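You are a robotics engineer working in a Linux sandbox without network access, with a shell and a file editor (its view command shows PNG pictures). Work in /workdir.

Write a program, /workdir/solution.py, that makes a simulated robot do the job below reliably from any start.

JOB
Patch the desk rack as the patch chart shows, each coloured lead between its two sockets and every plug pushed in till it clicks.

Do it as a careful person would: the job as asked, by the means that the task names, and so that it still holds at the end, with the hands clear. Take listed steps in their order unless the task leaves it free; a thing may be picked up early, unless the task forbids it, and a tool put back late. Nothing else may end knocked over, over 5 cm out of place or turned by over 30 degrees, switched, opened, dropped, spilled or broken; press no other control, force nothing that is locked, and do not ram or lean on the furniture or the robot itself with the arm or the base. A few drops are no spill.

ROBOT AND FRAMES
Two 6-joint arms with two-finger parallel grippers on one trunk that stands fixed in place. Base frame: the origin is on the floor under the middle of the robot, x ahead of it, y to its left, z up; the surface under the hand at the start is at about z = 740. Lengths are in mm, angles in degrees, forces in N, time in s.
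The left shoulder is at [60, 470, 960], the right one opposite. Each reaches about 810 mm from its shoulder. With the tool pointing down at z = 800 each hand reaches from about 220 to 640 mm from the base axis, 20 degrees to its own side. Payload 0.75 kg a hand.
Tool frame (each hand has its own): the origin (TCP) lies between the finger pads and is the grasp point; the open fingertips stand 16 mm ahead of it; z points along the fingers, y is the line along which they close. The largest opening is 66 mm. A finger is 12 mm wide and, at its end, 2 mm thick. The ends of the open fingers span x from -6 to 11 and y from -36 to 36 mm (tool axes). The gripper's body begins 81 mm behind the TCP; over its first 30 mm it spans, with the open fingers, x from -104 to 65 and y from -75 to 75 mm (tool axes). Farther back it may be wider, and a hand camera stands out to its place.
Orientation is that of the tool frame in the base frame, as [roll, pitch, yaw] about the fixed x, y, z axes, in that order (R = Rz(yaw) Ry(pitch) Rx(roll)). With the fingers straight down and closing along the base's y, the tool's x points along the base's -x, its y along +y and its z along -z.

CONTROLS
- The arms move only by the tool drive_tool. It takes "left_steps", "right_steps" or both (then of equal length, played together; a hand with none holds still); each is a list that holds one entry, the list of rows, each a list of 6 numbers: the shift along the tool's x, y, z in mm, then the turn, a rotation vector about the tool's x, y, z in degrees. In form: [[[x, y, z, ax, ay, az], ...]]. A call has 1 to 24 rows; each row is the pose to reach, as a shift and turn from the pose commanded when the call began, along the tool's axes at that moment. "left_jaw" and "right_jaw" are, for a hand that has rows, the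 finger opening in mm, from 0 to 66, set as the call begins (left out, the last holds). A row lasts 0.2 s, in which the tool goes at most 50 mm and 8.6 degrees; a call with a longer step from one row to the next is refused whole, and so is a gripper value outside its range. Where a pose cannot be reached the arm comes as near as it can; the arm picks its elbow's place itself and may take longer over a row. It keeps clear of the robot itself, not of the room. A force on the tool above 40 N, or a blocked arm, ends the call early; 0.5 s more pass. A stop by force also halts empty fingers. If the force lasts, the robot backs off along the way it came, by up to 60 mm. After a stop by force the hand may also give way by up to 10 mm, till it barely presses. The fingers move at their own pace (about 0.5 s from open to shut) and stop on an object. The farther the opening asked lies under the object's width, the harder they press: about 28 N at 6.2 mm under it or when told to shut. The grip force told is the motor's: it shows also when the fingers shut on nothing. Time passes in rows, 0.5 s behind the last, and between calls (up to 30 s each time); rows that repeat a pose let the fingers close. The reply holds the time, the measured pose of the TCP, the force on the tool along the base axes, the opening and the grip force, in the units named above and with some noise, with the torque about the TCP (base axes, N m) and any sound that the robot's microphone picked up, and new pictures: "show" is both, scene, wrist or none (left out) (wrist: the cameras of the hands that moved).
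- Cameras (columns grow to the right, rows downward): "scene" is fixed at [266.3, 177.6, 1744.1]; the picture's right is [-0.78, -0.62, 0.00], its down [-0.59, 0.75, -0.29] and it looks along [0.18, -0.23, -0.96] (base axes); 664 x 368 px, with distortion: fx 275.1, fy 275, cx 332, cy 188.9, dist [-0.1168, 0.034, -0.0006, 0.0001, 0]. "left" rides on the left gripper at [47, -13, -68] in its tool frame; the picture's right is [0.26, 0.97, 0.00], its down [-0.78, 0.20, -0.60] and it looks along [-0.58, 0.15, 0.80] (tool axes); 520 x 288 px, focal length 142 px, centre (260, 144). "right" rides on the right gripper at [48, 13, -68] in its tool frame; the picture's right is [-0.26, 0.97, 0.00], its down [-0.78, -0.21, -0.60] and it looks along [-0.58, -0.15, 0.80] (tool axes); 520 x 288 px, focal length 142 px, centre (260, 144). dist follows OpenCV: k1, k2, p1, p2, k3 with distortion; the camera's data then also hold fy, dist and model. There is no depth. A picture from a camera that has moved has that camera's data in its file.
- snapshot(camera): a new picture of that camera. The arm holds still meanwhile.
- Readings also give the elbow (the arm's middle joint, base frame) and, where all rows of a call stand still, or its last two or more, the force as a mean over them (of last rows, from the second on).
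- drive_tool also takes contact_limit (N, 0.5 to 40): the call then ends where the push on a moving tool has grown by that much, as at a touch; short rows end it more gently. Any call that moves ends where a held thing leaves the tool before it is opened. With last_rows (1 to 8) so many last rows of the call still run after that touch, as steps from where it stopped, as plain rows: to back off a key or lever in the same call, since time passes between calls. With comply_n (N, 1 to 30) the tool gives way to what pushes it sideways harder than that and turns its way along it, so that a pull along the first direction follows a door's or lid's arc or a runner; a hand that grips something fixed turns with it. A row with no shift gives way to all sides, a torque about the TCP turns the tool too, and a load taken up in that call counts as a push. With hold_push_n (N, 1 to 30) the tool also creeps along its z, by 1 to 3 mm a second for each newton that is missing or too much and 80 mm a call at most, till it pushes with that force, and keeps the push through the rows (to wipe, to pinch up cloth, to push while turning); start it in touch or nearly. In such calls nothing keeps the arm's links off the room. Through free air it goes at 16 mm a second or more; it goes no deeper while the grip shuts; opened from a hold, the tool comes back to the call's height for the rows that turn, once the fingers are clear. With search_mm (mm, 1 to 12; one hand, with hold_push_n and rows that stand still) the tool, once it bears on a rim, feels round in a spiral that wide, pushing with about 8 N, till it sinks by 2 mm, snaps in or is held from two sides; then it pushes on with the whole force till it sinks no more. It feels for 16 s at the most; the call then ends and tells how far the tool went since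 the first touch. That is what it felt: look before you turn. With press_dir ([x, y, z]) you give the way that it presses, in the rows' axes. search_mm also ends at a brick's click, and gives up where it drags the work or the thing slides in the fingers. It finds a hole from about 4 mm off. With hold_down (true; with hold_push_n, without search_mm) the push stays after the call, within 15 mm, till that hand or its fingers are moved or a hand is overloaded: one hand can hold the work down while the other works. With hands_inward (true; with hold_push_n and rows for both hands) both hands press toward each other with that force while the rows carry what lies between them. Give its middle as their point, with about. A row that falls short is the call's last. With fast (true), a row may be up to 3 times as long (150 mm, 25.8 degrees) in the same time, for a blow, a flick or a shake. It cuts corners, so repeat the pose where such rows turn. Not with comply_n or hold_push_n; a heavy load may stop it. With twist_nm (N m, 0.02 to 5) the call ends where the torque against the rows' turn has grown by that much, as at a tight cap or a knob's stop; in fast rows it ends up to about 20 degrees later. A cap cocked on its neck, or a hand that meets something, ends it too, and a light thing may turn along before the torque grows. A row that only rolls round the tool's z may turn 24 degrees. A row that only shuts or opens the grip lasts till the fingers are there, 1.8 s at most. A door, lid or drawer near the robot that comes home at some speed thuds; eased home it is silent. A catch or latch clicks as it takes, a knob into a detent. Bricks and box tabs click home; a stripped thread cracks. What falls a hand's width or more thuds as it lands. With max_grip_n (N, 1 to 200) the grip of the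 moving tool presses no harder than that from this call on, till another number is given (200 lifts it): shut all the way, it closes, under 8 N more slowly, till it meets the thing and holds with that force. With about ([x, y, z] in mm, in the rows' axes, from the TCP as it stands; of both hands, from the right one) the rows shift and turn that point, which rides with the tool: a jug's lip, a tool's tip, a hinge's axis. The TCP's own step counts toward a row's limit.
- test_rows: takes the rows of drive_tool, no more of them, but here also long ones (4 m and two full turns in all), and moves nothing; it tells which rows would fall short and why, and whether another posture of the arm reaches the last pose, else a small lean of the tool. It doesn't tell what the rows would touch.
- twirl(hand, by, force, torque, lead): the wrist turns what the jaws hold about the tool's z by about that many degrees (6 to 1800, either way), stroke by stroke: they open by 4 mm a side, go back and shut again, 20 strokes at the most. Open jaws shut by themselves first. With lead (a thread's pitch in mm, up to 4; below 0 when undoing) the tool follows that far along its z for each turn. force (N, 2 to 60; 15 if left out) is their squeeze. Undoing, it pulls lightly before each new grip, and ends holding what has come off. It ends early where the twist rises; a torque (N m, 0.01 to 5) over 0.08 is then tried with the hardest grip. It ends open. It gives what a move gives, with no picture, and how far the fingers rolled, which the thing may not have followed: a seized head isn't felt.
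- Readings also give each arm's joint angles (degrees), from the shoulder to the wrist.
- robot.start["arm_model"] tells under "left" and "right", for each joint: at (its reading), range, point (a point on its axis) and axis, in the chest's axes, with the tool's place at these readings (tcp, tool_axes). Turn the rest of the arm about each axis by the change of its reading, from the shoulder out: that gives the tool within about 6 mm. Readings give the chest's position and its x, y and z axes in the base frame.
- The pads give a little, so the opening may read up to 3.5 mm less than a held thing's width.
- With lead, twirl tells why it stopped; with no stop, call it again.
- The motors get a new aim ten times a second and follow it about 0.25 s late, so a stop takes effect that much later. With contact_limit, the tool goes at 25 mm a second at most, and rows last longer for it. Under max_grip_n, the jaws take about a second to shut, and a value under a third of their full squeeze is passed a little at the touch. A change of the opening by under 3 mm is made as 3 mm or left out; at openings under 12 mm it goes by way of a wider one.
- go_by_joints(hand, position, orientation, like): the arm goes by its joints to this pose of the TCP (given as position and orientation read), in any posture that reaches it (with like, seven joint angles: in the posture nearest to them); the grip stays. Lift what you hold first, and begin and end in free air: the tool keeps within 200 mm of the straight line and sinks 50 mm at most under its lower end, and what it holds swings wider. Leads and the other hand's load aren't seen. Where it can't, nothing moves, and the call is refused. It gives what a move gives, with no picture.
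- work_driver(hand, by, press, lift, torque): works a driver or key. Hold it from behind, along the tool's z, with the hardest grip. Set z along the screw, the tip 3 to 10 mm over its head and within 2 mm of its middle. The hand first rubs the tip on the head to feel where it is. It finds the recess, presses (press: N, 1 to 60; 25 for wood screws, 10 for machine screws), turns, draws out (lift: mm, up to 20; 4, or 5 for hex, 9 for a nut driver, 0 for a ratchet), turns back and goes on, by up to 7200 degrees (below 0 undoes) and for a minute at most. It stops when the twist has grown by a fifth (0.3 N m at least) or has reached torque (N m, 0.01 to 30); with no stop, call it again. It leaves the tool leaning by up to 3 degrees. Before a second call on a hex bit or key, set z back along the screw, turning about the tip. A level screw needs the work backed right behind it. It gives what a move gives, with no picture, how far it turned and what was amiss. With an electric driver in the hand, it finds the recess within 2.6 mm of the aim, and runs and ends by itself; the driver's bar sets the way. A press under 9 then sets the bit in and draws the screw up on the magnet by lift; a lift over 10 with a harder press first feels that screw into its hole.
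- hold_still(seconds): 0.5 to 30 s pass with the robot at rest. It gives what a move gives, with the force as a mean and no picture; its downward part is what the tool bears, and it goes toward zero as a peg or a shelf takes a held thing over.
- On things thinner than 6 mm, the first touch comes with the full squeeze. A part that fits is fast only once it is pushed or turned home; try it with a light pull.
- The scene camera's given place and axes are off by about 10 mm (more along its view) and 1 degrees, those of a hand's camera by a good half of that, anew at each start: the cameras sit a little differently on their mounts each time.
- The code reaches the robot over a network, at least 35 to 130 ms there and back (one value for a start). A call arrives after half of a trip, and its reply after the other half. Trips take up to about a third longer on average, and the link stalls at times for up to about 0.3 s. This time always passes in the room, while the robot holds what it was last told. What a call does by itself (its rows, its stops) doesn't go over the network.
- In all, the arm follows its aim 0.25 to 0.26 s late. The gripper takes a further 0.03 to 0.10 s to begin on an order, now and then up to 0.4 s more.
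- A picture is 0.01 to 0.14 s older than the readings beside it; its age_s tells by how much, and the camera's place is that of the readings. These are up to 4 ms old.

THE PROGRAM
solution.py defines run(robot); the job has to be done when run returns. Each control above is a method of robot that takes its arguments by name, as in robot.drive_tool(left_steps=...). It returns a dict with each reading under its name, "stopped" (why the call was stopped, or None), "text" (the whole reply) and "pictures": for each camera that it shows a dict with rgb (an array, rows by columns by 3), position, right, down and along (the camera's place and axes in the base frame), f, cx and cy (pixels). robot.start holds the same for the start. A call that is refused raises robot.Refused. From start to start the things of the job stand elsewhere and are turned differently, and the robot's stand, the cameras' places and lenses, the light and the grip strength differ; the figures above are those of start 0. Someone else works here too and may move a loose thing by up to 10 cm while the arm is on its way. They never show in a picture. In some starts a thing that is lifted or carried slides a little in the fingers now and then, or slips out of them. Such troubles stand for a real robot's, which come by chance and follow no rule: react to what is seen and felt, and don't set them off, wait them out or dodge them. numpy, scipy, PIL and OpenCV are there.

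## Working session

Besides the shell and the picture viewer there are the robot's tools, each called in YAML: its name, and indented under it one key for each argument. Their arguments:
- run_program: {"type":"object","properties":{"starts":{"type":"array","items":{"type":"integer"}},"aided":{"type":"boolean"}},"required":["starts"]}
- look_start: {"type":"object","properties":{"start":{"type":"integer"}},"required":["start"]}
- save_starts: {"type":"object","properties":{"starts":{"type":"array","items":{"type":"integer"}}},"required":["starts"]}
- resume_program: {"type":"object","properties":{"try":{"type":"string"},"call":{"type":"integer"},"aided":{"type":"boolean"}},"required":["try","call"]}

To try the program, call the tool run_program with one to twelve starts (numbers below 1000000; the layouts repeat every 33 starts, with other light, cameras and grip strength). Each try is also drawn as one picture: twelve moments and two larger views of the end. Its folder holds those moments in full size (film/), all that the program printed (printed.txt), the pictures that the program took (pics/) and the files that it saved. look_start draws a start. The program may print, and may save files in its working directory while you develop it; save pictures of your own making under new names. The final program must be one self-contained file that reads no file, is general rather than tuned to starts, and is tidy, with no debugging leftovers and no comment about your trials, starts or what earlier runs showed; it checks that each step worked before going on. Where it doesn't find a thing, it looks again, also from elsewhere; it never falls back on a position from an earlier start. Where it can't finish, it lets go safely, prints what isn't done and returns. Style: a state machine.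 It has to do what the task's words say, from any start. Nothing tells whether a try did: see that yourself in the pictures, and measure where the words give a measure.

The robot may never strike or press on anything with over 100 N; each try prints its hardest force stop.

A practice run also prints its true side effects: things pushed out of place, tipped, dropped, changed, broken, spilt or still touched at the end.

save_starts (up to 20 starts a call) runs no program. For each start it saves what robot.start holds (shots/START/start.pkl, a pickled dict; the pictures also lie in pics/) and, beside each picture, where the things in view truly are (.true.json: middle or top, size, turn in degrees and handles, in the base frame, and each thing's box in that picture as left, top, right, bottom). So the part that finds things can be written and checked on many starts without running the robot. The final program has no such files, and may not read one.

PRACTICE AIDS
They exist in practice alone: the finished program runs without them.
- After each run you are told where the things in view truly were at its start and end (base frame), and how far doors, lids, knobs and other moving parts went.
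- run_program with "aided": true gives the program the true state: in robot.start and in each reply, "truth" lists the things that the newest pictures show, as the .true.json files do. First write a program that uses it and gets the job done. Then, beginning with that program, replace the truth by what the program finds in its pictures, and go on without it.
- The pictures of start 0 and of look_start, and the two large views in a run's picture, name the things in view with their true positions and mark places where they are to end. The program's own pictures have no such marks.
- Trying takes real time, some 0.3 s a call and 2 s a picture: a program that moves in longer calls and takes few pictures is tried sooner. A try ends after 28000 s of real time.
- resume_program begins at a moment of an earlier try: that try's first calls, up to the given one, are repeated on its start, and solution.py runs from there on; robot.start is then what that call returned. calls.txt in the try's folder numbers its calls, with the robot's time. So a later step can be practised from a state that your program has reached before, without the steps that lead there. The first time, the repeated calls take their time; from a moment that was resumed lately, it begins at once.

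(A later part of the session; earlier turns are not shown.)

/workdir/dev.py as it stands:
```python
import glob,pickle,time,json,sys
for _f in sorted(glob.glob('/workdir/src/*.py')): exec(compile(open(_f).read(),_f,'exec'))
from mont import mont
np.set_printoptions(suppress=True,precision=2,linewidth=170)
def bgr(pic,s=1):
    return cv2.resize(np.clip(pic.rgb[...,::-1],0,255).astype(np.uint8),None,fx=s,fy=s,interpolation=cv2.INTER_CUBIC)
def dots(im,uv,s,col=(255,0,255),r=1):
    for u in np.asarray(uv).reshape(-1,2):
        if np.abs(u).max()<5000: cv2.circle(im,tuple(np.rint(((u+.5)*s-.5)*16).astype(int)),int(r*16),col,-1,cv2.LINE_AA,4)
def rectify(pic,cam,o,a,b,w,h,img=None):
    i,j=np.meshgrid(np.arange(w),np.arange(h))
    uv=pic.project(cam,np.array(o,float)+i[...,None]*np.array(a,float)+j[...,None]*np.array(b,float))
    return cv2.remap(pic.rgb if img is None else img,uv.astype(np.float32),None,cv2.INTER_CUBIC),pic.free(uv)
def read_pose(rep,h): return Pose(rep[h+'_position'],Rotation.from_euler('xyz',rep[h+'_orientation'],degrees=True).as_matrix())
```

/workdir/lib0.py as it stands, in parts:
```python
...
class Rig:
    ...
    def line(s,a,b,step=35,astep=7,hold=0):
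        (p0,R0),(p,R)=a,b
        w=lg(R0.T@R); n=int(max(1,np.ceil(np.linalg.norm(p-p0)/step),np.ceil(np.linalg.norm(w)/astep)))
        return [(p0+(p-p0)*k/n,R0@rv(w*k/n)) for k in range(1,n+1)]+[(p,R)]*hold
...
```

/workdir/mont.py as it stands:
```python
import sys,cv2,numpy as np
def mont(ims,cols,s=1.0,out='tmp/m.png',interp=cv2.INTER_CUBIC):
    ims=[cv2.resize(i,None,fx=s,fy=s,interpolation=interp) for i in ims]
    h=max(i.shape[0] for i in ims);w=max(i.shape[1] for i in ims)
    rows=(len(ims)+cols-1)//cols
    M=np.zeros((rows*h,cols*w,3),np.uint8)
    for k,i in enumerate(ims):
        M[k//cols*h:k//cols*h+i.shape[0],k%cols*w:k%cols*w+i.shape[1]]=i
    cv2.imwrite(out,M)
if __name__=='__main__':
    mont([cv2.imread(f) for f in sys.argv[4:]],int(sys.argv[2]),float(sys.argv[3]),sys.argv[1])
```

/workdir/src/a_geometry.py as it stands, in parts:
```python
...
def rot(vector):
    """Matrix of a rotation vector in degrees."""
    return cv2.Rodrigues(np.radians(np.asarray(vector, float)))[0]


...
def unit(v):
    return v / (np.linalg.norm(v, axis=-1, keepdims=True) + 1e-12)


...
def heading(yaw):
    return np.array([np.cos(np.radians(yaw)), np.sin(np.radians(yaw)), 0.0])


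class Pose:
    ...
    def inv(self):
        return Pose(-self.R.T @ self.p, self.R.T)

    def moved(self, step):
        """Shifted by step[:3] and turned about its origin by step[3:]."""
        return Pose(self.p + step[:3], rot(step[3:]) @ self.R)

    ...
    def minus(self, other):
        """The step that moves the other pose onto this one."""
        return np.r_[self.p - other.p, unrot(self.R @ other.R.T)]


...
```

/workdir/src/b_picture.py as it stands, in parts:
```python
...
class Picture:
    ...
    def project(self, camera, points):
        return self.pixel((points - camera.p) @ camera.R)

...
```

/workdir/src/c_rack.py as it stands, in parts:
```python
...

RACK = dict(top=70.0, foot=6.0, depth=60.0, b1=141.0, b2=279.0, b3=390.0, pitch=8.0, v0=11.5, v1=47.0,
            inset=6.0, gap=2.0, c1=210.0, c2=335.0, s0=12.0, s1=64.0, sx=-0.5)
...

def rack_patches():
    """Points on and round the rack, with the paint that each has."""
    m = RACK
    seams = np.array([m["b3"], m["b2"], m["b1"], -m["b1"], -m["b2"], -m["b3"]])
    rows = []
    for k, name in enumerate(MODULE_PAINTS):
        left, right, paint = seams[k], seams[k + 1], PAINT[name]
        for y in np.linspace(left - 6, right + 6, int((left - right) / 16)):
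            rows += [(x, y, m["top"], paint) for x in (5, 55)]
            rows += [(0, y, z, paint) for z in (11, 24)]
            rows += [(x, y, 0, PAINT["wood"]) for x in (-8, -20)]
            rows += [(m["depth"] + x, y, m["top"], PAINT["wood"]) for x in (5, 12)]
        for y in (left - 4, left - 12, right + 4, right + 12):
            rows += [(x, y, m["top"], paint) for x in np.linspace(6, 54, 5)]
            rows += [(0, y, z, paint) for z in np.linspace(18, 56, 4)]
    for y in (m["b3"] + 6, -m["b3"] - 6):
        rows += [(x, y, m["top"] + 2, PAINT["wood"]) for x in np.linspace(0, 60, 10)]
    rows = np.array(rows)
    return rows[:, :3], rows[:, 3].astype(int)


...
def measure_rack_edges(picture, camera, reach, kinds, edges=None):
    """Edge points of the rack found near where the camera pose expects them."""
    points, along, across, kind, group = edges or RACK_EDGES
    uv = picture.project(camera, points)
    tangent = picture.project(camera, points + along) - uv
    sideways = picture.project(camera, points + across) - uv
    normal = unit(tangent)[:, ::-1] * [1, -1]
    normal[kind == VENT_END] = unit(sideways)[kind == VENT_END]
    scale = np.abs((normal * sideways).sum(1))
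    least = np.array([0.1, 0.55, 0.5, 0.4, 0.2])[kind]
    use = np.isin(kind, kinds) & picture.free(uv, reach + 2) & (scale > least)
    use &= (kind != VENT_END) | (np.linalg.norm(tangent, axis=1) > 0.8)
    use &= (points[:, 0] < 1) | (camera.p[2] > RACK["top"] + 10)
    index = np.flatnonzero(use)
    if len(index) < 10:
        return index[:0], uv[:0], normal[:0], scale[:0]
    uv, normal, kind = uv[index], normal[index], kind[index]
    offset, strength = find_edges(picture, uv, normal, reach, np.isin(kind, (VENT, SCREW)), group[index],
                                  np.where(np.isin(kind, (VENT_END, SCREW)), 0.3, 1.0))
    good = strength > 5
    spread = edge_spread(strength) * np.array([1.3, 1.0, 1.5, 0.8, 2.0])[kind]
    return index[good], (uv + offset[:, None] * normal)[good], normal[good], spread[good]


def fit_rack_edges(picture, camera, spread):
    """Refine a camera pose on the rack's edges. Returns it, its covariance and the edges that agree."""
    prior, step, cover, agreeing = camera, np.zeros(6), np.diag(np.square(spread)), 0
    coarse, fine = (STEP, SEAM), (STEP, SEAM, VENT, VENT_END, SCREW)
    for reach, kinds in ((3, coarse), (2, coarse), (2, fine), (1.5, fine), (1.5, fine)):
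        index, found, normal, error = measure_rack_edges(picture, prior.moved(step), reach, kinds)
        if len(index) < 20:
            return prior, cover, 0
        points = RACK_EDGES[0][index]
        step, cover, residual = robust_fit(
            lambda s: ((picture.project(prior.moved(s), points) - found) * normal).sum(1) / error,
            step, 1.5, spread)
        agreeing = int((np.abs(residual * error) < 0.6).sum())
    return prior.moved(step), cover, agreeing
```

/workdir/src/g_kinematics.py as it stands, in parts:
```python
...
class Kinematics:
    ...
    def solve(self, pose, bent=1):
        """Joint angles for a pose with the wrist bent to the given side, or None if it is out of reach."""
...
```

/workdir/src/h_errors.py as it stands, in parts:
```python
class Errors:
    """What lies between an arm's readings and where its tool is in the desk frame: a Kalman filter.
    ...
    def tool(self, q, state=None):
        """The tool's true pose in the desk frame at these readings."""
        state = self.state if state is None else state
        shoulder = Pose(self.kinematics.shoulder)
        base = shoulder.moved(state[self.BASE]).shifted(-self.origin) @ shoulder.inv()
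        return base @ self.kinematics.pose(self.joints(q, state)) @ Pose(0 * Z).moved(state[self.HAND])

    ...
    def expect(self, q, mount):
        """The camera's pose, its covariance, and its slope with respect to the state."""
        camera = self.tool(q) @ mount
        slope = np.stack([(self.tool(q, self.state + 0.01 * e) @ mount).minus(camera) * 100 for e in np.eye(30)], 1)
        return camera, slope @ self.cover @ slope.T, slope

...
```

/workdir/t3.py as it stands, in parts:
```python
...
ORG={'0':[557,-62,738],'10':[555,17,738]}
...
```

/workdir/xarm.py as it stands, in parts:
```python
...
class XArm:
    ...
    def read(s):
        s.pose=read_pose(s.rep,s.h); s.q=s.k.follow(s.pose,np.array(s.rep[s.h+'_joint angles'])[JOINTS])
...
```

View /workdir/tmp/m.png

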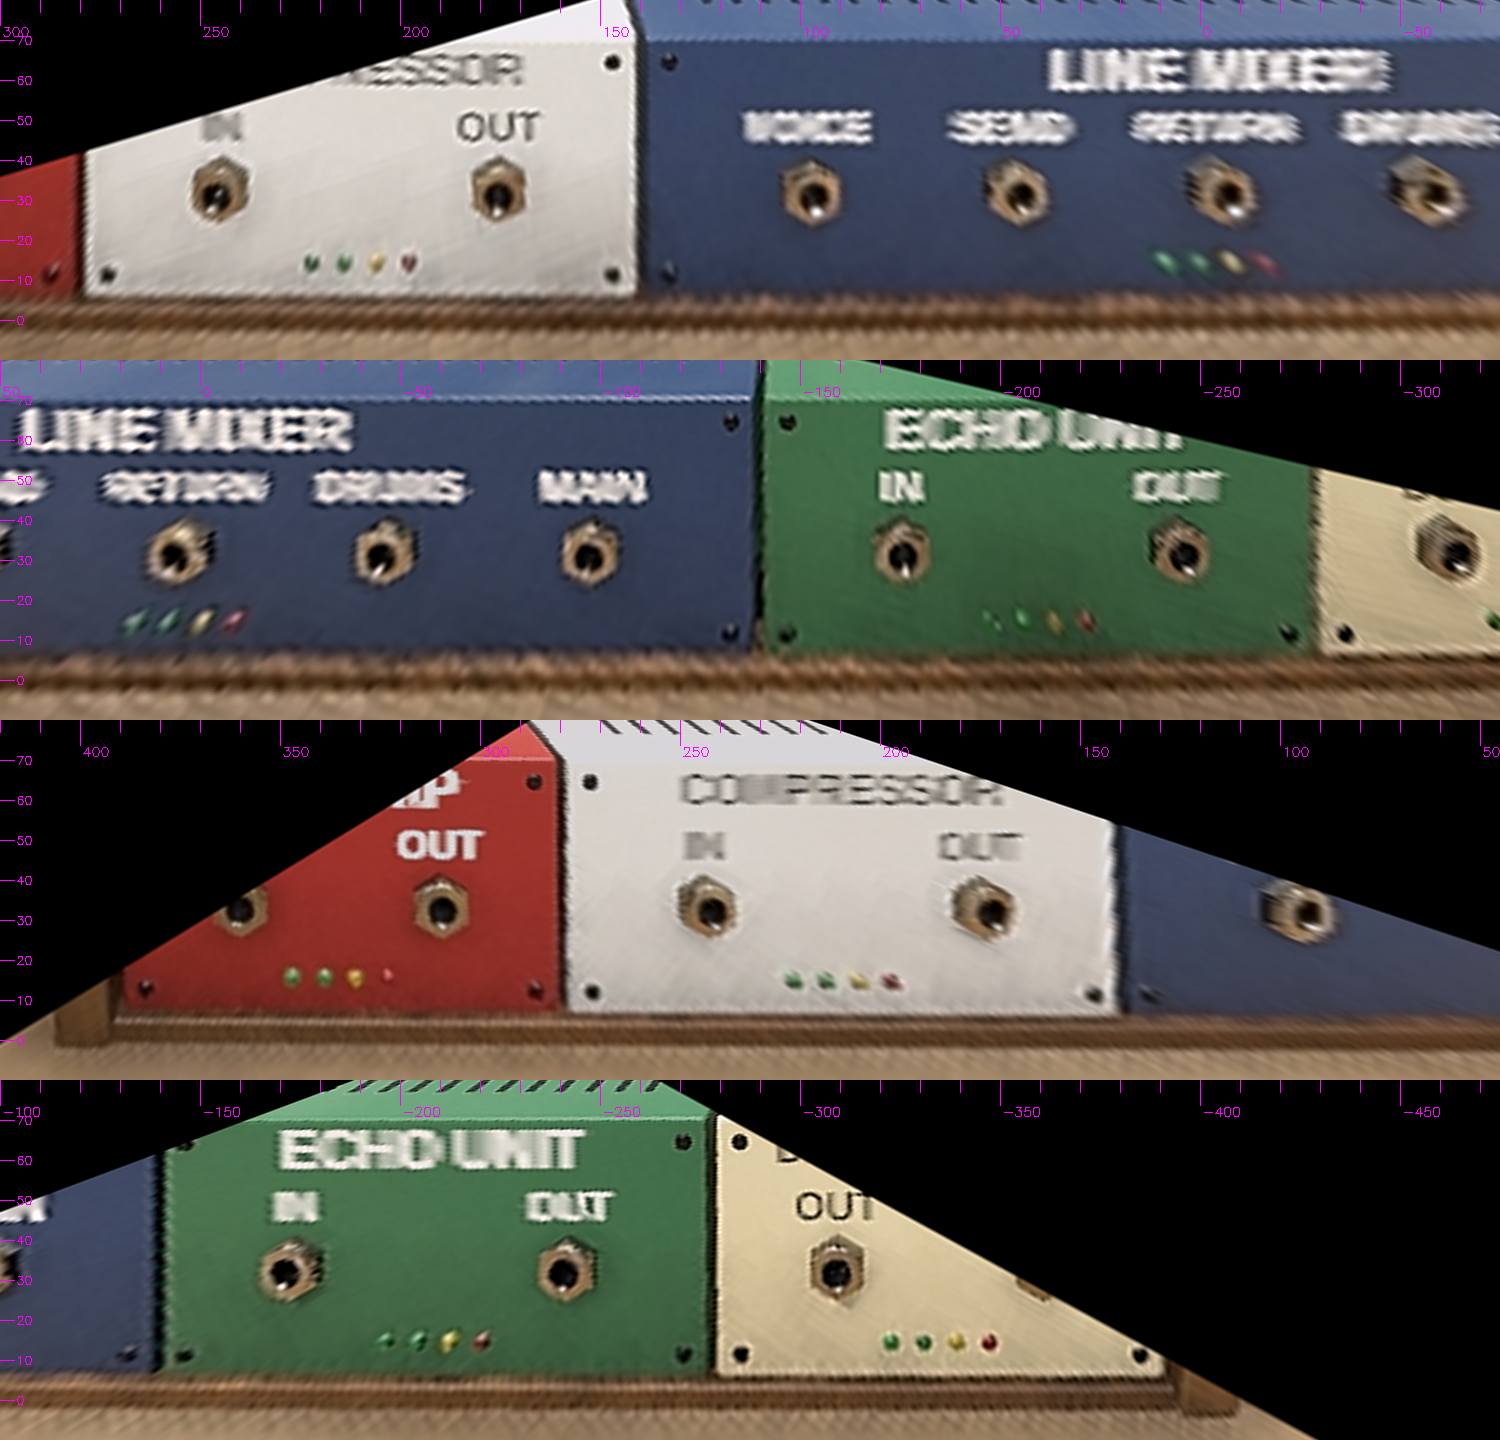

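View /workdir/tmp/m2.png

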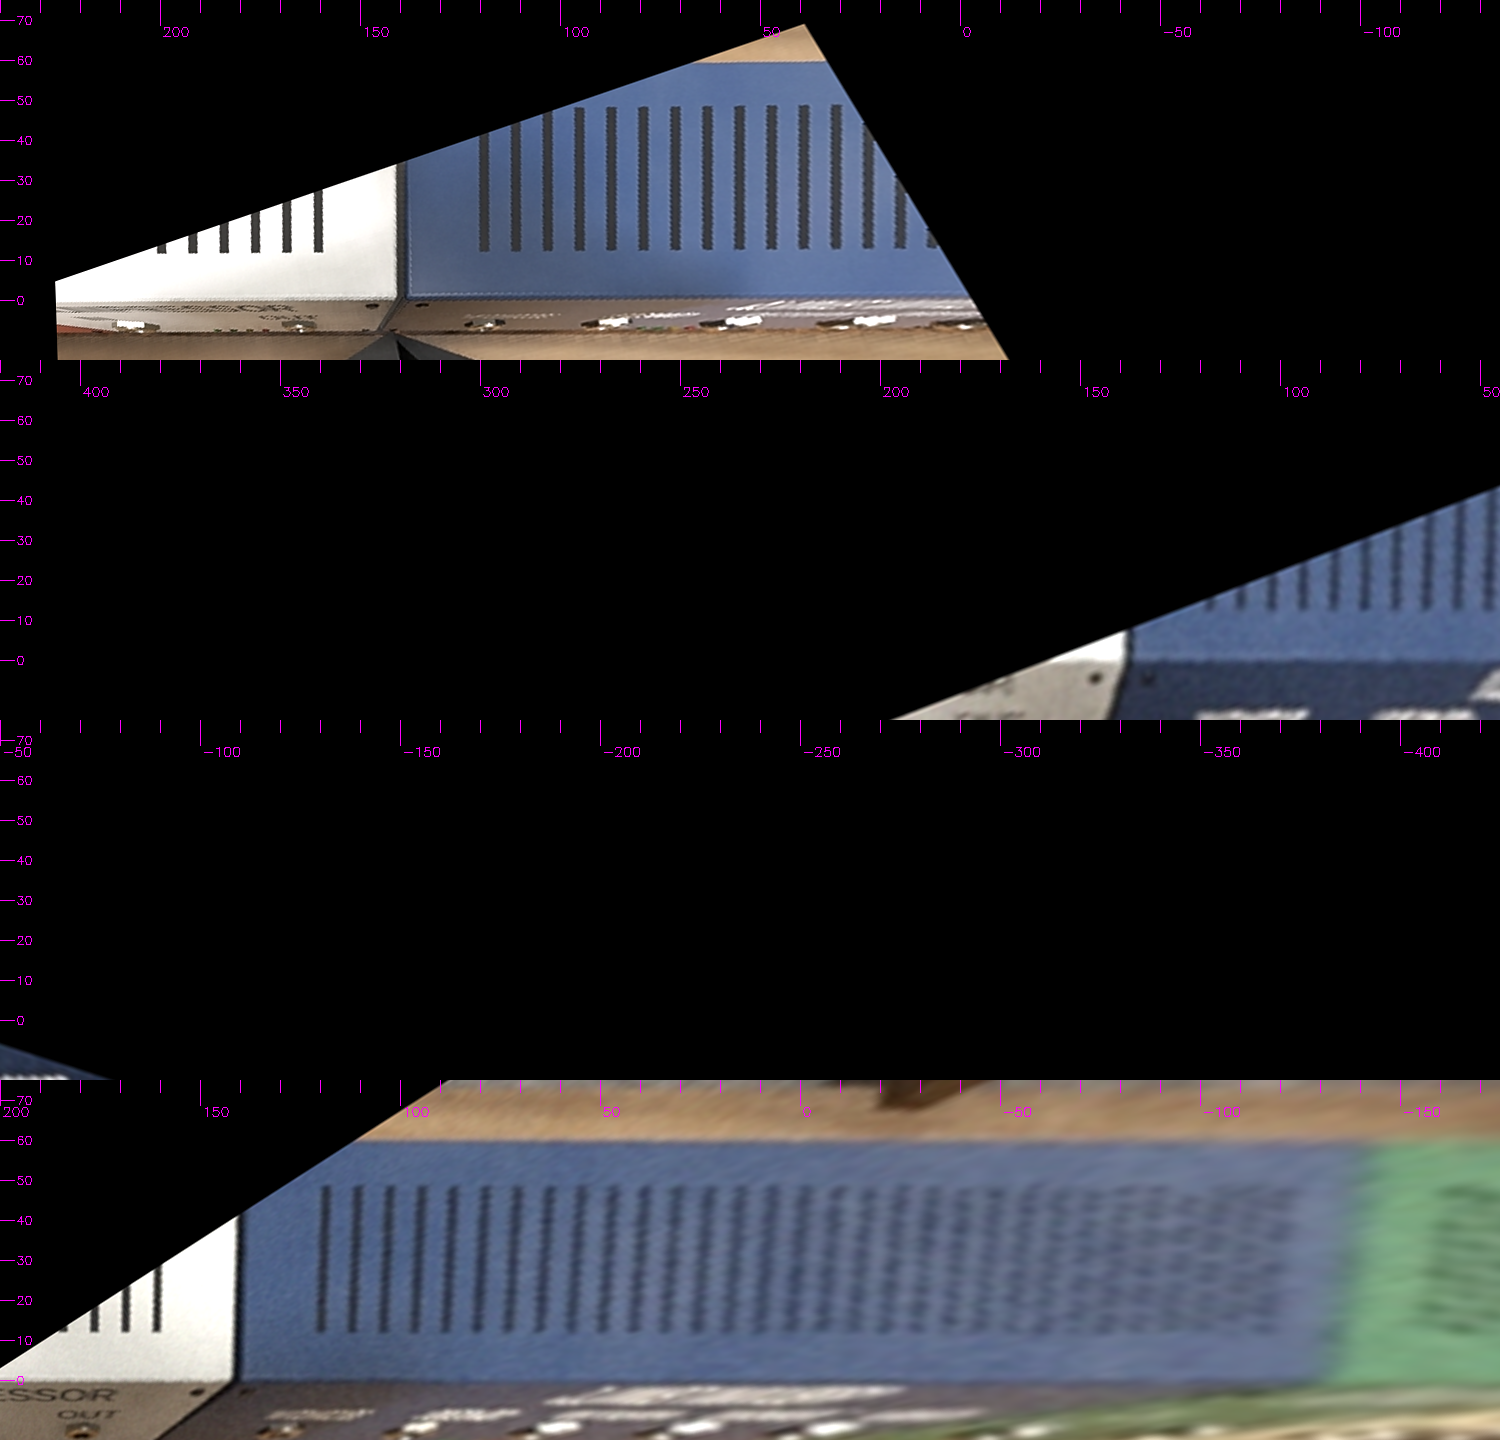

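```bash
cd /workdir; python - <<'E'
s=open('src/c_rack.py').read()
a=s.index('RACK = dict');b=s.index('def rack_patches')
s=s[:a]+'''RACK = dict(top=70.0, foot=6.0, depth=60.0, b1=140.0, b2=278.0, b3=390.0, pitch=8.0, v0=12.0, v1=48.0,
            inset=7.0, c1=209.0, c2=334.0, s0=12.0, s1=64.0, sx=-0.5, sz=36.0, nut=2.5, hole=3.3, p0=50.0, p1=34.0, p2=25.0, fx=0.0)
MODULE_PAINTS = ("red", "white", "blue", "green", "cream")
VENT_COUNTS = (10, 13, 31, 13, 10)
STEP, VENT, VENT_END, SCREW, SEAM, RIM = range(6)


def rack_edges(m=RACK):
    """Points on the rack's edges: place, direction along and across the edge, kind and group."""
    seams = np.array([m["b3"], m["b2"], m["b1"], -m["b1"], -m["b2"], -m["b3"]])
    centres = (m["c2"], m["c1"], 0, -m["c1"], -m["c2"])
    rows = []

    def add(points, along, across, kind):
        group = rows[-1][-1] + 1 if rows else 0
        rows.extend([*point, *a, *b, kind, group] for point, a, b in zip(*np.broadcast_arrays(points, along, across)))

    for k, count in enumerate(VENT_COUNTS):
        ys = np.linspace(seams[k] - 10, seams[k + 1] + 10, count * 3 // 2)
        add([(m["fx"], y, m["top"]) for y in ys], Y, X, STEP)
        add([(m["depth"], y, m["top"]) for y in ys], Y, X, STEP)
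        add([(0, y, m["foot"]) for y in ys], Y, Z, STEP)
        vents = centres[k] + (np.arange(count) - (count - 1) / 2) * m["pitch"]
        add([(x, y, m["top"]) for y in vents for x in (18, 30, 42)], X, Y, VENT)
        add([(m["v0"], y, m["top"]) for y in vents], Y, X, VENT_END)
        add([(m["v1"], y, m["top"]) for y in vents], Y, X, VENT_END)
        screws = [(m["sx"], y, z) for y in (seams[k] - m["inset"], seams[k + 1] + m["inset"]) for z in (m["s0"], m["s1"])]
        add(screws, Y, Z, SCREW)
        add(screws, Z, Y, SCREW)
        if k:
            add([(x, seams[k], m["top"]) for x in np.linspace(5, 55, 9)], X, Y, SEAM)
            add([(0, seams[k], z) for z in np.linspace(14, 62, 7)], Z, Y, SEAM)
    half = [m["c2"] + m["p2"], m["c2"] - m["p2"], m["c1"] + m["p1"], m["c1"] - m["p1"], 2 * m["p0"], m["p0"]]
    outward = np.array([rot(30 * k * X) @ Y for k in range(12)])
    for y in half + [0] + [-y for y in half[::-1]]:
        add([-m["nut"], y, m["sz"]] + m["hole"] * outward, np.cross(X, outward), outward, RIM)
    rows = np.array(rows)
    return rows[:, :3], rows[:, 3:6], rows[:, 6:9], rows[:, 9].astype(int), rows[:, 10].astype(int)


'''+s[b:]
s=s.replace("least = np.array([0.1, 0.55, 0.5, 0.4, 0.2])","least = np.array([0.1, 0.55, 0.5, 0.4, 0.2, 0.5])").replace("np.array([1.3, 1.0, 1.5, 0.8, 2.0])","np.array([1.3, 1.0, 1.5, 0.8, 2.0, 1.2])")
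s=s.replace("(STEP, SEAM, VENT, VENT_END, SCREW)","(STEP, SEAM, VENT, VENT_END, SCREW, RIM)").replace("np.isin(kind, (VENT_END, SCREW))","np.isin(kind, (VENT_END, SCREW, RIM))")
open('src/c_rack.py','w').write(s)
E
cat > ba1.py <<'E'
from dev import *
import dev
V=[v for v in pickle.load(open('tmp/V.pkl','rb')) if v['n']>45]
fixed=['foot','pitch']+sys.argv[1:]
names=[k for k in RACK if k not in fixed]; m=dict(RACK)
for it in range(5):
    E=rack_edges(m); dev.RACK_EDGES=E
    dP=[(rack_edges({**m,k:m[k]+.01})[0]-E[0]) for k in names]
    H=np.eye(len(names))*1.;g=np.zeros(len(names));rs=[];ks=[]
    for v in V:
        cam,cov,n=fit_rack_edges(v['pic'],v['cam'],np.array([3,3,3,.7,.7,.7])); v['cam']=cam;v['n']=n;v['cov']=cov
        idx,f,nn,e=measure_rack_edges(v['pic'],cam,1.5,range(6),E)
        if n<60: continue
        res=lambda c,P:((v['pic'].project(c,P)-f)*nn).sum(1)/e
        r=res(cam,E[0][idx]); A=np.stack([(res(cam.moved(.01*k),E[0][idx])-r)*100 for k in np.eye(6)],1); B=np.stack([(res(cam,(E[0]+d)[idx])-r)*100 for d in dP],1)
        w=1/(1+(r/1.5)**2); AA=A.T@(A*w[:,None])+np.eye(6)*.01; AB=A.T@(B*w[:,None])
        H+=B.T@(B*w[:,None])-AB.T@np.linalg.solve(AA,AB); g+=B.T@(w*r)-AB.T@np.linalg.solve(AA,A.T@(w*r)); rs.append(r*e);ks.append(E[3][idx])
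    d=-np.linalg.solve(H,g)
    for k,x in zip(names,d): m[k]+=x*1.3
    rs=np.concatenate(rs);ks=np.concatenate(ks)
    print({k:round(float(x),2) for k,x in m.items()},[round(float(np.median(np.abs(rs[ks==k]))),2) for k in range(6)],sum(v['n'] for v in V))
print(dict(zip(names,np.sqrt(np.diag(np.linalg.inv(H))).round(2).tolist())))
pickle.dump(V,open('tmp/V2.pkl','wb'))
E
python ba1.py
```

```text
{'top': 70.01, 'foot': 6.0, 'depth': 60.27, 'b1': 140.5, 'b2': 278.65, 'b3': 391.13, 'pitch': 8.0, 'v0': 12.39, 'v1': 48.56, 'inset': 6.98, 'c1': 209.61, 'c2': 334.95, 's0': 11.76, 's1': 64.25, 'sx': -0.34, 'sz': 35.89, 'nut': 2.39, 'hole': 3.33, 'p0': 50.18, 'p1': 34.11, 'p2': 25.09, 'fx': 0.09} [0.17, 0.23, 0.52, 0.4, 0.37, 0.5] 9902
{'top': 69.91, 'foot': 6.0, 'depth': 60.49, 'b1': 140.81, 'b2': 278.92, 'b3': 391.66, 'pitch': 8.0, 'v0': 12.68, 'v1': 48.89, 'inset': 6.92, 'c1': 209.92, 'c2': 335.47, 's0': 11.69, 's1': 64.44, 'sx': -0.29, 'sz': 35.76, 'nut': 2.33, 'hole': 3.38, 'p0': 50.23, 'p1': 34.16, 'p2': 25.22, 'fx': 0.18} [0.17, 0.21, 0.38, 0.39, 0.37, 0.51] 10049
{'top': 69.82, 'foot': 6.0, 'depth': 60.7, 'b1': 141.03, 'b2': 279.1, 'b3': 391.93, 'pitch': 8.0, 'v0': 12.92, 'v1': 49.21, 'inset': 6.9, 'c1': 210.1, 'c2': 335.82, 's0': 11.56, 's1': 64.62, 'sx': -0.22, 'sz': 35.68, 'nut': 2.23, 'hole': 3.42, 'p0': 50.28, 'p1': 34.19, 'p2': 25.38, 'fx': 0.37} [0.17, 0.21, 0.29, 0.4, 0.34, 0.51] 10076
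{'top': 69.77, 'foot': 6.0, 'depth': 60.91, 'b1': 141.32, 'b2': 279.36, 'b3': 392.21, 'pitch': 8.0, 'v0': 13.11, 'v1': 49.5, 'inset': 6.88, 'c1': 210.34, 'c2': 336.22, 's0': 11.49, 's1': 64.8, 'sx': -0.17, 'sz': 35.6, 'nut': 2.1, 'hole': 3.44, 'p0': 50.33, 'p1': 34.21, 'p2': 25.5, 'fx': 0.55} [0.17, 0.22, 0.29, 0.39, 0.35, 0.53] 10107
{'top': 69.68, 'foot': 6.0, 'depth': 61.05, 'b1': 141.47, 'b2': 279.44, 'b3': 392.14, 'pitch': 8.0, 'v0': 13.27, 'v1': 49.73, 'inset': 6.83, 'c1': 210.37, 'c2': 336.39, 's0': 11.42, 's1': 64.9, 'sx': -0.1, 'sz': 35.49, 'nut': 1.94, 'hole': 3.46, 'p0': 50.33, 'p1': 34.22, 'p2': 25.59, 'fx': 0.7} [0.17, 0.22, 0.28, 0.4, 0.35, 0.53] 10109
{'top': 0.06, 'depth': 0.04, 'b1': 0.05, 'b2': 0.08, 'b3': 0.18, 'v0': 0.06, 'v1': 0.05, 'inset': 0.03, 'c1': 0.06, 'c2': 0.11, 's0': 0.08, 's1': 0.08, 'sx': 0.05, 'sz': 0.06, 'nut': 0.04, 'hole': 0.02, 'p0': 0.03, 'p1': 0.04, 'p2': 0.06, 'fx': 0.06}
```

```bash
cd /workdir; cat > ba2.py <<'E'
from dev import *
import dev
from t3 import ORG
V=[v for v in pickle.load(open('tmp/V2.pkl','rb')) if v['n']>50 and v['tag']!='push']
fixed=['foot','fx']+sys.argv[1:]
names=[k for k in RACK if k not in fixed]; m=dict(RACK); m.update({'top': 69.82, 'depth': 60.7, 'b1': 141.03, 'b2': 279.1, 'b3': 391.93, 'v0': 12.92, 'v1': 49.21, 'inset': 6.9, 'c1': 210.1, 'c2': 335.82, 's0': 11.56, 's1': 64.62, 'sx': -0.22, 'sz': 35.68, 'nut': 2.23, 'hole': 3.42, 'p0': 50.28, 'p1': 34.19, 'p2': 25.38})
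keys=sorted({(v['run'].split('start')[1],v['h']) for v in V})
ER={k:Errors([v for v in V if v['h']==k[1] and v['run'].endswith('start'+k[0])][0]['kin'],ORG[k[0]],40) for k in keys}
nn_=len(names);N=nn_+30*len(keys)
white=np.array([.15,.2,.2,.3,.3,.3])
for it in range(7):
    E=rack_edges(m); dev.RACK_EDGES=E
    dP=[(rack_edges({**m,k:m[k]+.01})[0]-E[0]) for k in names]
    H=np.zeros((N,N));g=np.zeros(N);rs=[];ks=[];H[:nn_,:nn_]=np.eye(nn_)*.3;back=[]
    for j,k in enumerate(keys):
        s=slice(nn_+30*j,nn_+30*j+30); P=np.linalg.inv(ER[k].cover); P[18:24,18:24]*=1e4; H[s,s]+=P; g[s]+=P@ER[k].state
    for v in V:
        k=(v['run'].split('start')[1],v['h']);j=keys.index(k);cam=v['cam']
        idx,f,nn,e=measure_rack_edges(v['pic'],cam,1.5,range(6),E)
        res=lambda c,P:((v['pic'].project(c,P)-f)*nn).sum(1)/e
        r=res(cam,E[0][idx]); A=np.stack([(res(cam.moved(.01*k),E[0][idx])-r)*100 for k in np.eye(6)],1); B=np.zeros((len(r),N));B[:,:nn_]=np.stack([(res(cam,(E[0]+d)[idx])-r)*100 for d in dP],1)
        w=.3/(1+(r/1.5)**2); rs.append(r*e);ks.append(E[3][idx])
        c0,_,sl=ER[k].expect(v['q'],v['mount']); C=sl[:,18:24]@np.diag(white**2)@sl[:,18:24].T+np.diag([.2,.2,.2,.05,.05,.05])**2; Lc=np.linalg.inv(np.linalg.cholesky(C))
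        B2=np.zeros((6,N));B2[:,nn_+30*j:nn_+30*j+30]=-Lc@sl; r2=Lc@cam.minus(c0); v['dq']=np.linalg.solve(sl[:,18:24].T@sl[:,18:24]+np.eye(6)*.3,sl[:,18:24].T@cam.minus(c0)); v['d']=cam.minus(c0)
        A=np.vstack([A,Lc]);B=np.vstack([B,B2]);r=np.r_[r,r2];w=np.r_[w,np.ones(6)/(1+(r2@r2/30 if it>1 else 0))]
        AA=A.T@(A*w[:,None]); AB=A.T@(B*w[:,None])
        H+=B.T@(B*w[:,None])-AB.T@np.linalg.solve(AA,AB); g+=B.T@(w*r)-AB.T@np.linalg.solve(AA,A.T@(w*r)); back.append((AA,AB,A.T@(w*r)))
    d=-np.linalg.solve(H,g)
    for k,x in zip(names,d): m[k]+=x
    for j,k in enumerate(keys): ER[k].state+=d[nn_+30*j:nn_+30*j+30]
    for v,(AA,AB,Ar) in zip(V,back): v['cam']=v['cam'].moved(-np.linalg.solve(AA,Ar+AB@d))
    rs=np.concatenate(rs);ks=np.concatenate(ks)
    if it%2==0:print({k:round(float(x),2) for k,x in m.items()},[round(float(np.median(np.abs(rs[ks==k]))),2) for k in range(6)],(np.abs(rs)<.6).sum())
print(dict(zip(names,np.sqrt(np.diag(np.linalg.inv(H))).round(2).tolist())))
for k in keys: print(k,np.delete(ER[k].state.reshape(5,6),3,0))
for v in V: print(v['run'][:3],v['i'],v['h'][0],v['tag'],v['n'],v['d'],v['dq'])
pickle.dump(V,open('tmp/V3.pkl','wb'));pickle.dump(ER,open('tmp/ER.pkl','wb'))
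E
python ba2.py
```

```text
{'top': 70.28, 'foot': 6.0, 'depth': 60.55, 'b1': 141.19, 'b2': 278.75, 'b3': 392.3, 'pitch': 7.99, 'v0': 12.67, 'v1': 49.02, 'inset': 6.86, 'c1': 209.99, 'c2': 335.19, 's0': 11.77, 's1': 65.05, 'sx': -0.35, 'sz': 35.94, 'nut': 2.55, 'hole': 3.42, 'p0': 50.18, 'p1': 34.09, 'p2': 25.35, 'fx': 0.0} [0.21, 0.3, 0.33, 0.4, 0.39, 0.51] 9361
{'top': 70.51, 'foot': 6.0, 'depth': 60.75, 'b1': 141.7, 'b2': 279.26, 'b3': 392.81, 'pitch': 8.0, 'v0': 12.56, 'v1': 49.11, 'inset': 6.85, 'c1': 210.45, 'c2': 335.81, 's0': 11.92, 's1': 65.52, 'sx': -0.49, 'sz': 35.98, 'nut': 2.75, 'hole': 3.4, 'p0': 50.26, 'p1': 34.13, 'p2': 25.32, 'fx': 0.0} [0.25, 0.25, 0.28, 0.43, 0.39, 0.54] 9327
{'top': 70.59, 'foot': 6.0, 'depth': 60.73, 'b1': 141.82, 'b2': 279.25, 'b3': 392.62, 'pitch': 8.01, 'v0': 12.55, 'v1': 49.12, 'inset': 6.84, 'c1': 210.46, 'c2': 335.88, 's0': 11.91, 's1': 65.69, 'sx': -0.47, 'sz': 35.88, 'nut': 2.84, 'hole': 3.36, 'p0': 50.21, 'p1': 34.09, 'p2': 25.27, 'fx': 0.0} [0.22, 0.24, 0.26, 0.4, 0.35, 0.52] 9639
{'top': 70.65, 'foot': 6.0, 'depth': 60.73, 'b1': 141.94, 'b2': 279.29, 'b3': 392.47, 'pitch': 8.01, 'v0': 12.54, 'v1': 49.14, 'inset': 6.84, 'c1': 210.52, 'c2': 336.01, 's0': 11.91, 's1': 65.81, 'sx': -0.41, 'sz': 35.69, 'nut': 2.85, 'hole': 3.32, 'p0': 50.16, 'p1': 34.11, 'p2': 25.21, 'fx': 0.0} [0.22, 0.22, 0.24, 0.38, 0.35, 0.52] 9711
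{'top': 0.12, 'depth': 0.1, 'b1': 0.2, 'b2': 0.36, 'b3': 0.54, 'pitch': 0.01, 'v0': 0.04, 'v1': 0.09, 'inset': 0.05, 'c1': 0.28, 'c2': 0.44, 's0': 0.11, 's1': 0.14, 'sx': 0.07, 'sz': 0.1, 'nut': 0.06, 'hole': 0.03, 'p0': 0.09, 'p1': 0.08, 'p2': 0.09}
('0', 'left') [[  6.88   3.43 -14.37  -0.01  -0.72   0.11]
 [ -0.71  -0.28  -0.29   3.67   1.44  -1.43]
 [  0.     0.41  -0.13   0.01  -0.06   0.07]
 [ -2.25   0.91  -0.36  -0.28   0.93   0.16]]
('0', 'right') [[ -6.83   1.18 -24.14  -0.13  -0.07  -0.09]
 [ -0.57  -1.1   -1.09  -1.32   0.76  -0.9 ]
 [  0.     0.03   0.16  -0.29  -0.02  -0.  ]
 [ -0.31  -1.51  -0.03  -0.21   0.26  -0.1 ]]
('10', 'left') [[-2.55 29.71  6.13  0.03  0.43  0.06]
 [-0.38  0.75 -0.49  0.54 -0.2  -0.81]
 [ 0.    0.08  0.02  0.08  0.29 -0.04]
 [ 0.26  0.03 -0.08 -0.06 -0.    0.09]]
('10', 'right') [[ 4.62 23.04  3.95  0.43  0.19  0.03]
 [ 0.19  0.54 -0.04  0.05  0.7  -3.57]
 [ 0.    0.03  0.08  0.13  0.1  -0.01]
 [-0.42 -0.14  0.03 -0.18  0.09 -0.4 ]]
004 0 r start 154 [ 0.53 -0.64 -0.26 -0.17 -0.16 -0.1 ] [-0.06 -0.01  0.04 -0.18 -0.02  0.03]
004 0 l start 134 [-0.85  0.21  4.32 -0.34 -0.25  0.09] [ 0.05 -0.41 -0.17  0.02  0.12  0.12]
004 2 l a 154 [-2.44 -0.3   6.21 -0.29  0.26 -0.01] [ 0.13 -0.78 -0.    0.34  0.68  0.02]
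004 3 l b 115 [ 3.44  0.47 -1.13 -0.16 -0.35  0.28] [-0.32  0.36 -0.35 -0.15 -0.33  0.11]
004 4 l c 96 [ 3.7   0.49 -0.34 -0.17 -0.24  0.3 ] [-0.35  0.32 -0.48 -0.1  -0.13  0.07]
004 5 l c2 101 [ 3.91  0.71 -1.1  -0.17 -0.37  0.03] [-0.39  0.41 -0.47 -0.26 -0.31 -0.01]
004 6 l c3 109 [ 4.7  -0.58 -1.48 -0.5  -0.47 -0.59] [-0.36  0.52 -0.61 -0.28 -0.77 -0.29]
004 8 l e 231 [ 0.46  0.06 -2.72 -0.61  0.17  0.59] [-0.22  0.22  0.16  0.5  -0.47  0.12]
004 10 l g 280 [-0.9   0.95 -0.87  0.17 -0.01  0.14] [ 0.01 -0.07  0.26 -0.08  0.05  0.15]
004 11 l h 295 [-2.83  2.06  3.31  0.01  0.27  0.3 ] [ 0.17 -0.87  0.62  0.47  0.19 -0.23]
004 12 l i 144 [ 1.39 -0.48 -1.45  0.15 -0.19 -0.04] [-0.07  0.37 -0.27 -0.2  -0.07  0.02]
004 13 l j 212 [-0.04  0.81 -0.46  0.12  0.22  0.08] [-0.06  0.01  0.05  0.06  0.1  -0.06]
005 0 r start 154 [ 0.53 -0.64 -0.26 -0.17 -0.16 -0.1 ] [-0.06 -0.01  0.04 -0.18 -0.02  0.03]
005 0 l start 134 [-0.85  0.21  4.32 -0.34 -0.25  0.09] [ 0.05 -0.41 -0.17  0.02  0.12  0.12]
005 2 l a 183 [-2.03 -0.28  4.74 -0.17  0.15 -0.09] [ 0.16 -0.54 -0.11  0.23  0.48 -0.09]
005 8 l front 55 [-3.23 -0.9   0.9   0.09  0.22 -0.01] [ 0.37 -0.34  0.41  0.31  0.05 -0.09]
005 9 l front 76 [-5.76 -1.46  1.22  0.09  0.48 -0.59] [ 0.54 -0.59  0.79  0.25 -0.17 -0.12]
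005 10 l front 82 [-5.92 -2.6  -0.21  0.16  0.18 -0.1 ] [ 0.64 -0.18  0.34  0.29  0.34 -0.  ]
005 15 l top 250 [ 0.29 -0.09 -3.39  0.14 -0.09  0.11] [-0.01  0.37  0.18 -0.15 -0.28  0.23]
005 16 l top 200 [ 2.35 -0.73 -5.6  -0.06 -0.29 -0.05] [-0.19  0.78 -0.06 -0.27 -0.68  0.2 ]
005 17 l top 188 [ 1.31  2.24 -2.36  0.4  -0.06  0.24] [-0.29  0.3   0.05 -0.25  0.01  0.07]
005 18 l work 114 [-0.51 -0.28 -0.49  0.12  0.21  0.03] [0.08 0.03 0.03 0.04 0.14 0.  ]
005 19 l work 168 [-0.12  0.   -0.49  0.2   0.22  0.1 ] [ 0.03  0.07 -0.05  0.04  0.2  -0.02]
005 20 l work 260 [-0.32  0.51 -0.52  0.22  0.11 -0.04] [-0.01 -0.    0.1  -0.05  0.09 -0.06]
005 21 l work 269 [-0.33  0.38 -0.71  0.34  0.07 -0.19] [ 0.    0.02  0.1  -0.11  0.11 -0.14]
005 22 l work 209 [ 0.11  0.29 -1.18  0.49 -0.06 -0.31] [-0.02  0.12  0.01 -0.21  0.11 -0.24]
005 49 l park 99 [-0.25 -0.84  0.2  -0.16 -0.01 -0.17] [ 0.14 -0.04 -0.    0.12 -0.03 -0.05]
005 50 r a 180 [ 0.49 -0.53 -0.22 -0.18 -0.07  0.43] [-0.04  0.03 -0.   -0.12 -0.06 -0.34]
005 57 r front 63 [-1.34 -0.99 -2.03 -0.5   0.21 -0.01] [ 0.06  0.12  0.23  0.04  0.07 -0.18]
005 63 r top 245 [-0.13 -0.59 -0.09 -0.14 -0.25  0.15] [-0.01 -0.09  0.19 -0.22 -0.08 -0.01]
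005 64 r top 242 [-0.75 -1.65  6.64 -0.55  0.94 -0.17] [-0.03 -0.71 -0.29  0.58  1.14 -0.78]
005 65 r top 142 [ 2.67 -0.96 -2.09 -0.13 -0.15 -0.13] [-0.31  0.47 -0.28 -0.22 -0.17  0.01]
005 66 r work 87 [ 3.28 -8.76  2.16 -1.17  0.54 -1.07] [-1.    0.03 -0.72 -0.35  1.16 -0.24]
005 67 r work 138 [-1.16  2.42  3.2   0.74 -0.3  -0.15] [ 0.32 -0.51  0.16  0.36 -0.16  0.29]
005 68 r work 122 [ 1.4   4.31 -2.86  0.62  0.06  0.  ] [ 0.29  0.73 -0.66  0.29 -0.38  0.22]
005 69 r work 141 [-1.36  0.3   1.13  0.25 -0.19 -0.  ] [ 0.11 -0.28  0.27  0.02 -0.1   0.18]
005 70 r work 166 [-1.11  1.51 -0.44  0.16  0.11  0.06] [ 0.18  0.05 -0.02  0.12 -0.06  0.07]
005 97 r park 64 [-0.26 -0.26  0.21  0.29  0.03 -0.31] [-0.05 -0.08  0.    0.19  0.01  0.16]
007 0 r start 163 [-0.05  0.55 -1.37 -0.1   0.15  0.18] [ 0.03  0.15  0.09  0.05 -0.05 -0.1 ]
007 0 l start 136 [-0.76 -0.14  0.31 -0.01  0.08 -0.04] [ 0.07 -0.05  0.03  0.06  0.06  0.02]
007 6 l finger 85 [-0.48 -0.11 -0.66  0.08  0.26 -0.17] [ 0.03  0.06  0.05 -0.07  0.11 -0.08]
007 12 l cal 237 [-0.09  0.15  0.11  0.07 -0.06  0.05] [ 0.01 -0.01  0.02 -0.    0.08 -0.01]
007 13 l cal 327 [ 1.12 -0.3   0.26 -0.06 -0.03  0.06] [-0.1   0.1  -0.22 -0.02 -0.05 -0.05]
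007 14 l cal 201 [-1.7  -0.37  1.64 -0.05 -0.13 -0.17] [ 0.21 -0.33  0.25 -0.01  0.09  0.04]
007 15 l cal 105 [ 0.2  -0.39 -0.05  0.27 -0.04 -0.15] [ 0.06  0.08 -0.05 -0.1   0.13 -0.1 ]
007 16 l cal 196 [ 0.92  0.6   0.33 -0.04  0.04 -0.05] [-0.17 -0.05  0.01 -0.04 -0.11 -0.07]
007 17 l cal 130 [ 0.14 -4.7  -0.08 -0.81  0.03 -0.4 ] [ 0.16  0.43 -0.76  0.11 -0.54  0.08]
007 18 l cal 70 [ 0.06 -0.59  0.01 -0.   -0.08 -0.15] [ 0.03  0.04 -0.05 -0.07 -0.05 -0.04]
007 19 l cal 63 [ 0.58 -0.37 -1.11  0.02  0.03 -0.06] [-0.01  0.24 -0.17 -0.04 -0.06 -0.02]
007 20 l cal 149 [-0.94  4.1   1.52  0.38  0.15  0.39] [-0.16 -0.61  0.76  0.    0.36  0.07]
007 21 l cal 122 [ 0.41  1.53 -1.21 -0.28  0.38  0.38] [-0.13  0.01  0.15  0.25 -0.08  0.23]
007 78 r finger 57 [-0.87 -0.27 -0.66 -0.02  0.23  0.04] [-0.03  0.01  0.12 -0.01  0.09 -0.05]
007 84 r cal 328 [ 0.97  0.45 -1.06 -0.03 -0.02  0.02] [-0.08  0.29 -0.18 -0.09 -0.05  0.05]
007 85 r cal 393 [ 0.84  0.56 -0.83  0.09  0.06 -0.05] [-0.07  0.21 -0.22  0.02 -0.1   0.02]
007 86 r cal 231 [-1.53  0.84  0.66  0.17  0.05  0.24] [ 0.2  -0.19  0.16  0.05 -0.09  0.04]
007 87 r cal 105 [-0.46 -0.33 -0.16 -0.16  0.12  0.02] [ 0.01 -0.02  0.1   0.02  0.06 -0.07]
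007 88 r cal 162 [-0.02  0.6   3.66  0.13 -0.45  0.03] [ 0.09 -0.37 -0.08 -0.1   0.23 -0.07]
007 89 r cal 210 [-0.15  0.   -0.24 -0.03  0.06 -0.2 ] [ 0.03  0.04 -0.05  0.07  0.12  0.07]
007 90 r cal 67 [ 1.5   1.18  2.94  0.27 -0.44  0.21] [-0.04 -0.18 -0.23 -0.17 -0.1  -0.07]
007 92 r cal 185 [-0.03 -0.97 -1.01  0.02  0.16 -0.11] [-0.07  0.03  0.12  0.07 -0.04  0.05]
007 93 r cal 153 [ 0.05 -0.8  -0.95 -0.    0.12 -0.07] [-0.05  0.02  0.12  0.04 -0.04  0.04]
```

```bash
cd /workdir; python - <<'E'
s=open('src/c_rack.py').read()
a=s.index('RACK = dict');b=s.index('MODULE_PAINTS')
s=s[:a]+'''RACK = dict(top=70.6, foot=6.0, depth=60.7, b1=141.9, b2=279.3, b3=392.4, pitch=8.01, v0=12.5, v1=49.1,
            inset=6.85, c1=210.5, c2=336.0, s0=11.9, s1=65.8, sx=-0.4, sz=35.7, nut=2.85, hole=3.3, p0=50.15, p1=34.1, p2=25.2, fx=0.0)
'''+s[b:]
open('src/c_rack.py','w').write(s)
E
cat > v8.py <<'E'
from dev import *
V=pickle.load(open('tmp/V3.pkl','rb'))
def get(run,i): return [v for v in V if v['run'][:3]==run and v['i']==i][0]
T=json.load(open(glob.glob('shots/10/pics/*scene*.true.json')[0]))['things']
P=[(t['name'].split()[0],np.array(t['centre']),t['yaw']+90) for t in T if 'plug' in t['name']]
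print(P)
org=np.array([555,-10,740.])
ims=[]
for i in (16,88):
    v=get('007',i); im,_=rectify(v['pic'],v['cam'],[0,350,7],[0,-.45,0],[-.45,0,0],1500,500); im=np.clip(im[...,::-1],0,255).astype(np.uint8).copy()
    for n,c,y in P:
        for s in (-41,0,41): p=c+s*heading(y)-org; dots(im,[(350-p[1])/.45,-p[0]/.45],1,r=2)
    ims.append(im)
mont(ims,1,1)
E
python v8.py
```

```text
[('red', array([454., 114., 747.]), -10.0), ('red', array([441.,  52., 748.]), -16.0), ('yellow', array([410., 295., 747.]), -12.0), ('yellow', array([399., 244., 747.]), -12.0), ('blue', array([ 408., -119.,  747.]), -2.0), ('blue', array([ 407., -171.,  747.]), -2.0), ('white', array([481., -14., 747.]), -24.0), ('white', array([461., -61., 747.]), -23.0), ('green', array([ 464., -231.,  747.]), -28.0), ('green', array([ 439., -277.,  747.]), -27.0)]
```

View /workdir/tmp/m.png

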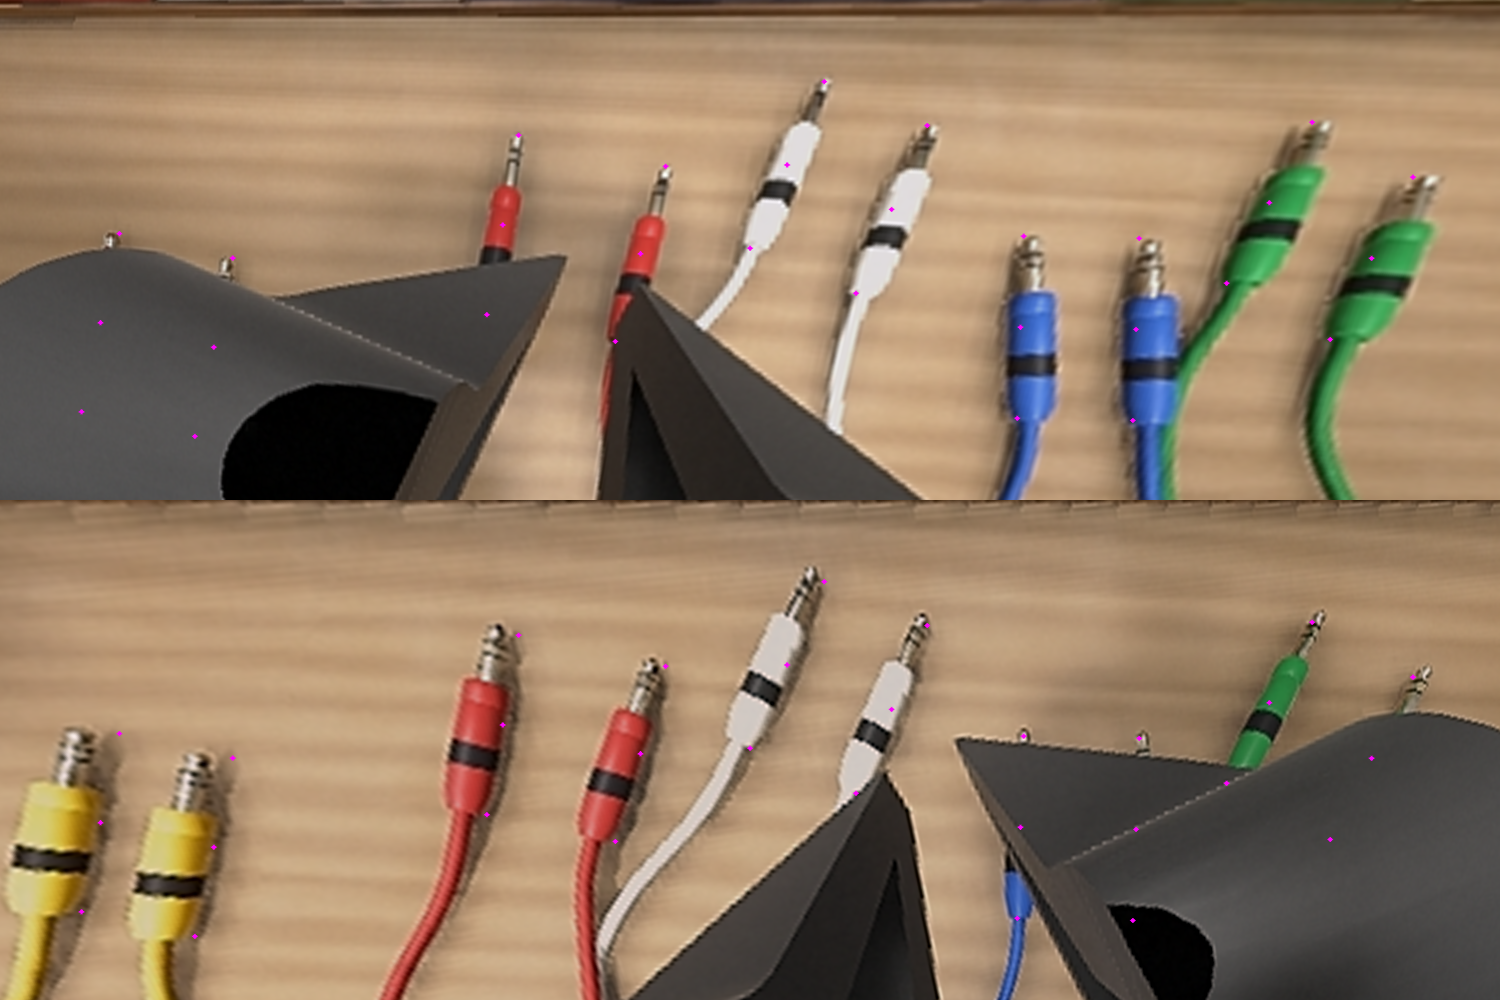

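```bash
cd /workdir; cat > v9.py <<'E'
from dev import *
V=pickle.load(open('tmp/V.pkl','rb'));ER=pickle.load(open('tmp/ER.pkl','rb'))
def get(run,i): return [v for v in V if v['run'][:3]==run and v['i']==i][0]
T=json.load(open(glob.glob('shots/10/pics/*scene*.true.json')[0]))['things']
P=[(t['name'].split()[0],np.array(t['centre']),t['yaw']+90) for t in T if 'plug' in t['name']]
org=np.array([555,-10,738.])
ims=[]
for i,k in ((96,5),(96,8),(24,0),(90,7),(90,1),(91,8)):
    v=get('007',i); cam=ER[('10',v['h'])].tool(v['q'])@v['mount']; n,c,y=P[k]; c=c-org; a=heading(y); b=unit(np.cross(a,c-cam.p));s=.07
    im,_=rectify(v['pic'],cam,c+a*50-b*15,-a*s,b*s,1500,430); im=np.clip(im[...,::-1],0,255).astype(np.uint8).copy()
    for t in range(-5,95,5): u=int((9+t)/s); cv2.line(im,(u,0),(u,12),(255,0,255)); cv2.putText(im,str(t),(u+2,24),0,.45,(255,0,255))
    ims.append(im)
mont(ims,1,.7)
E
python v9.py
```

```text
(no output)
```

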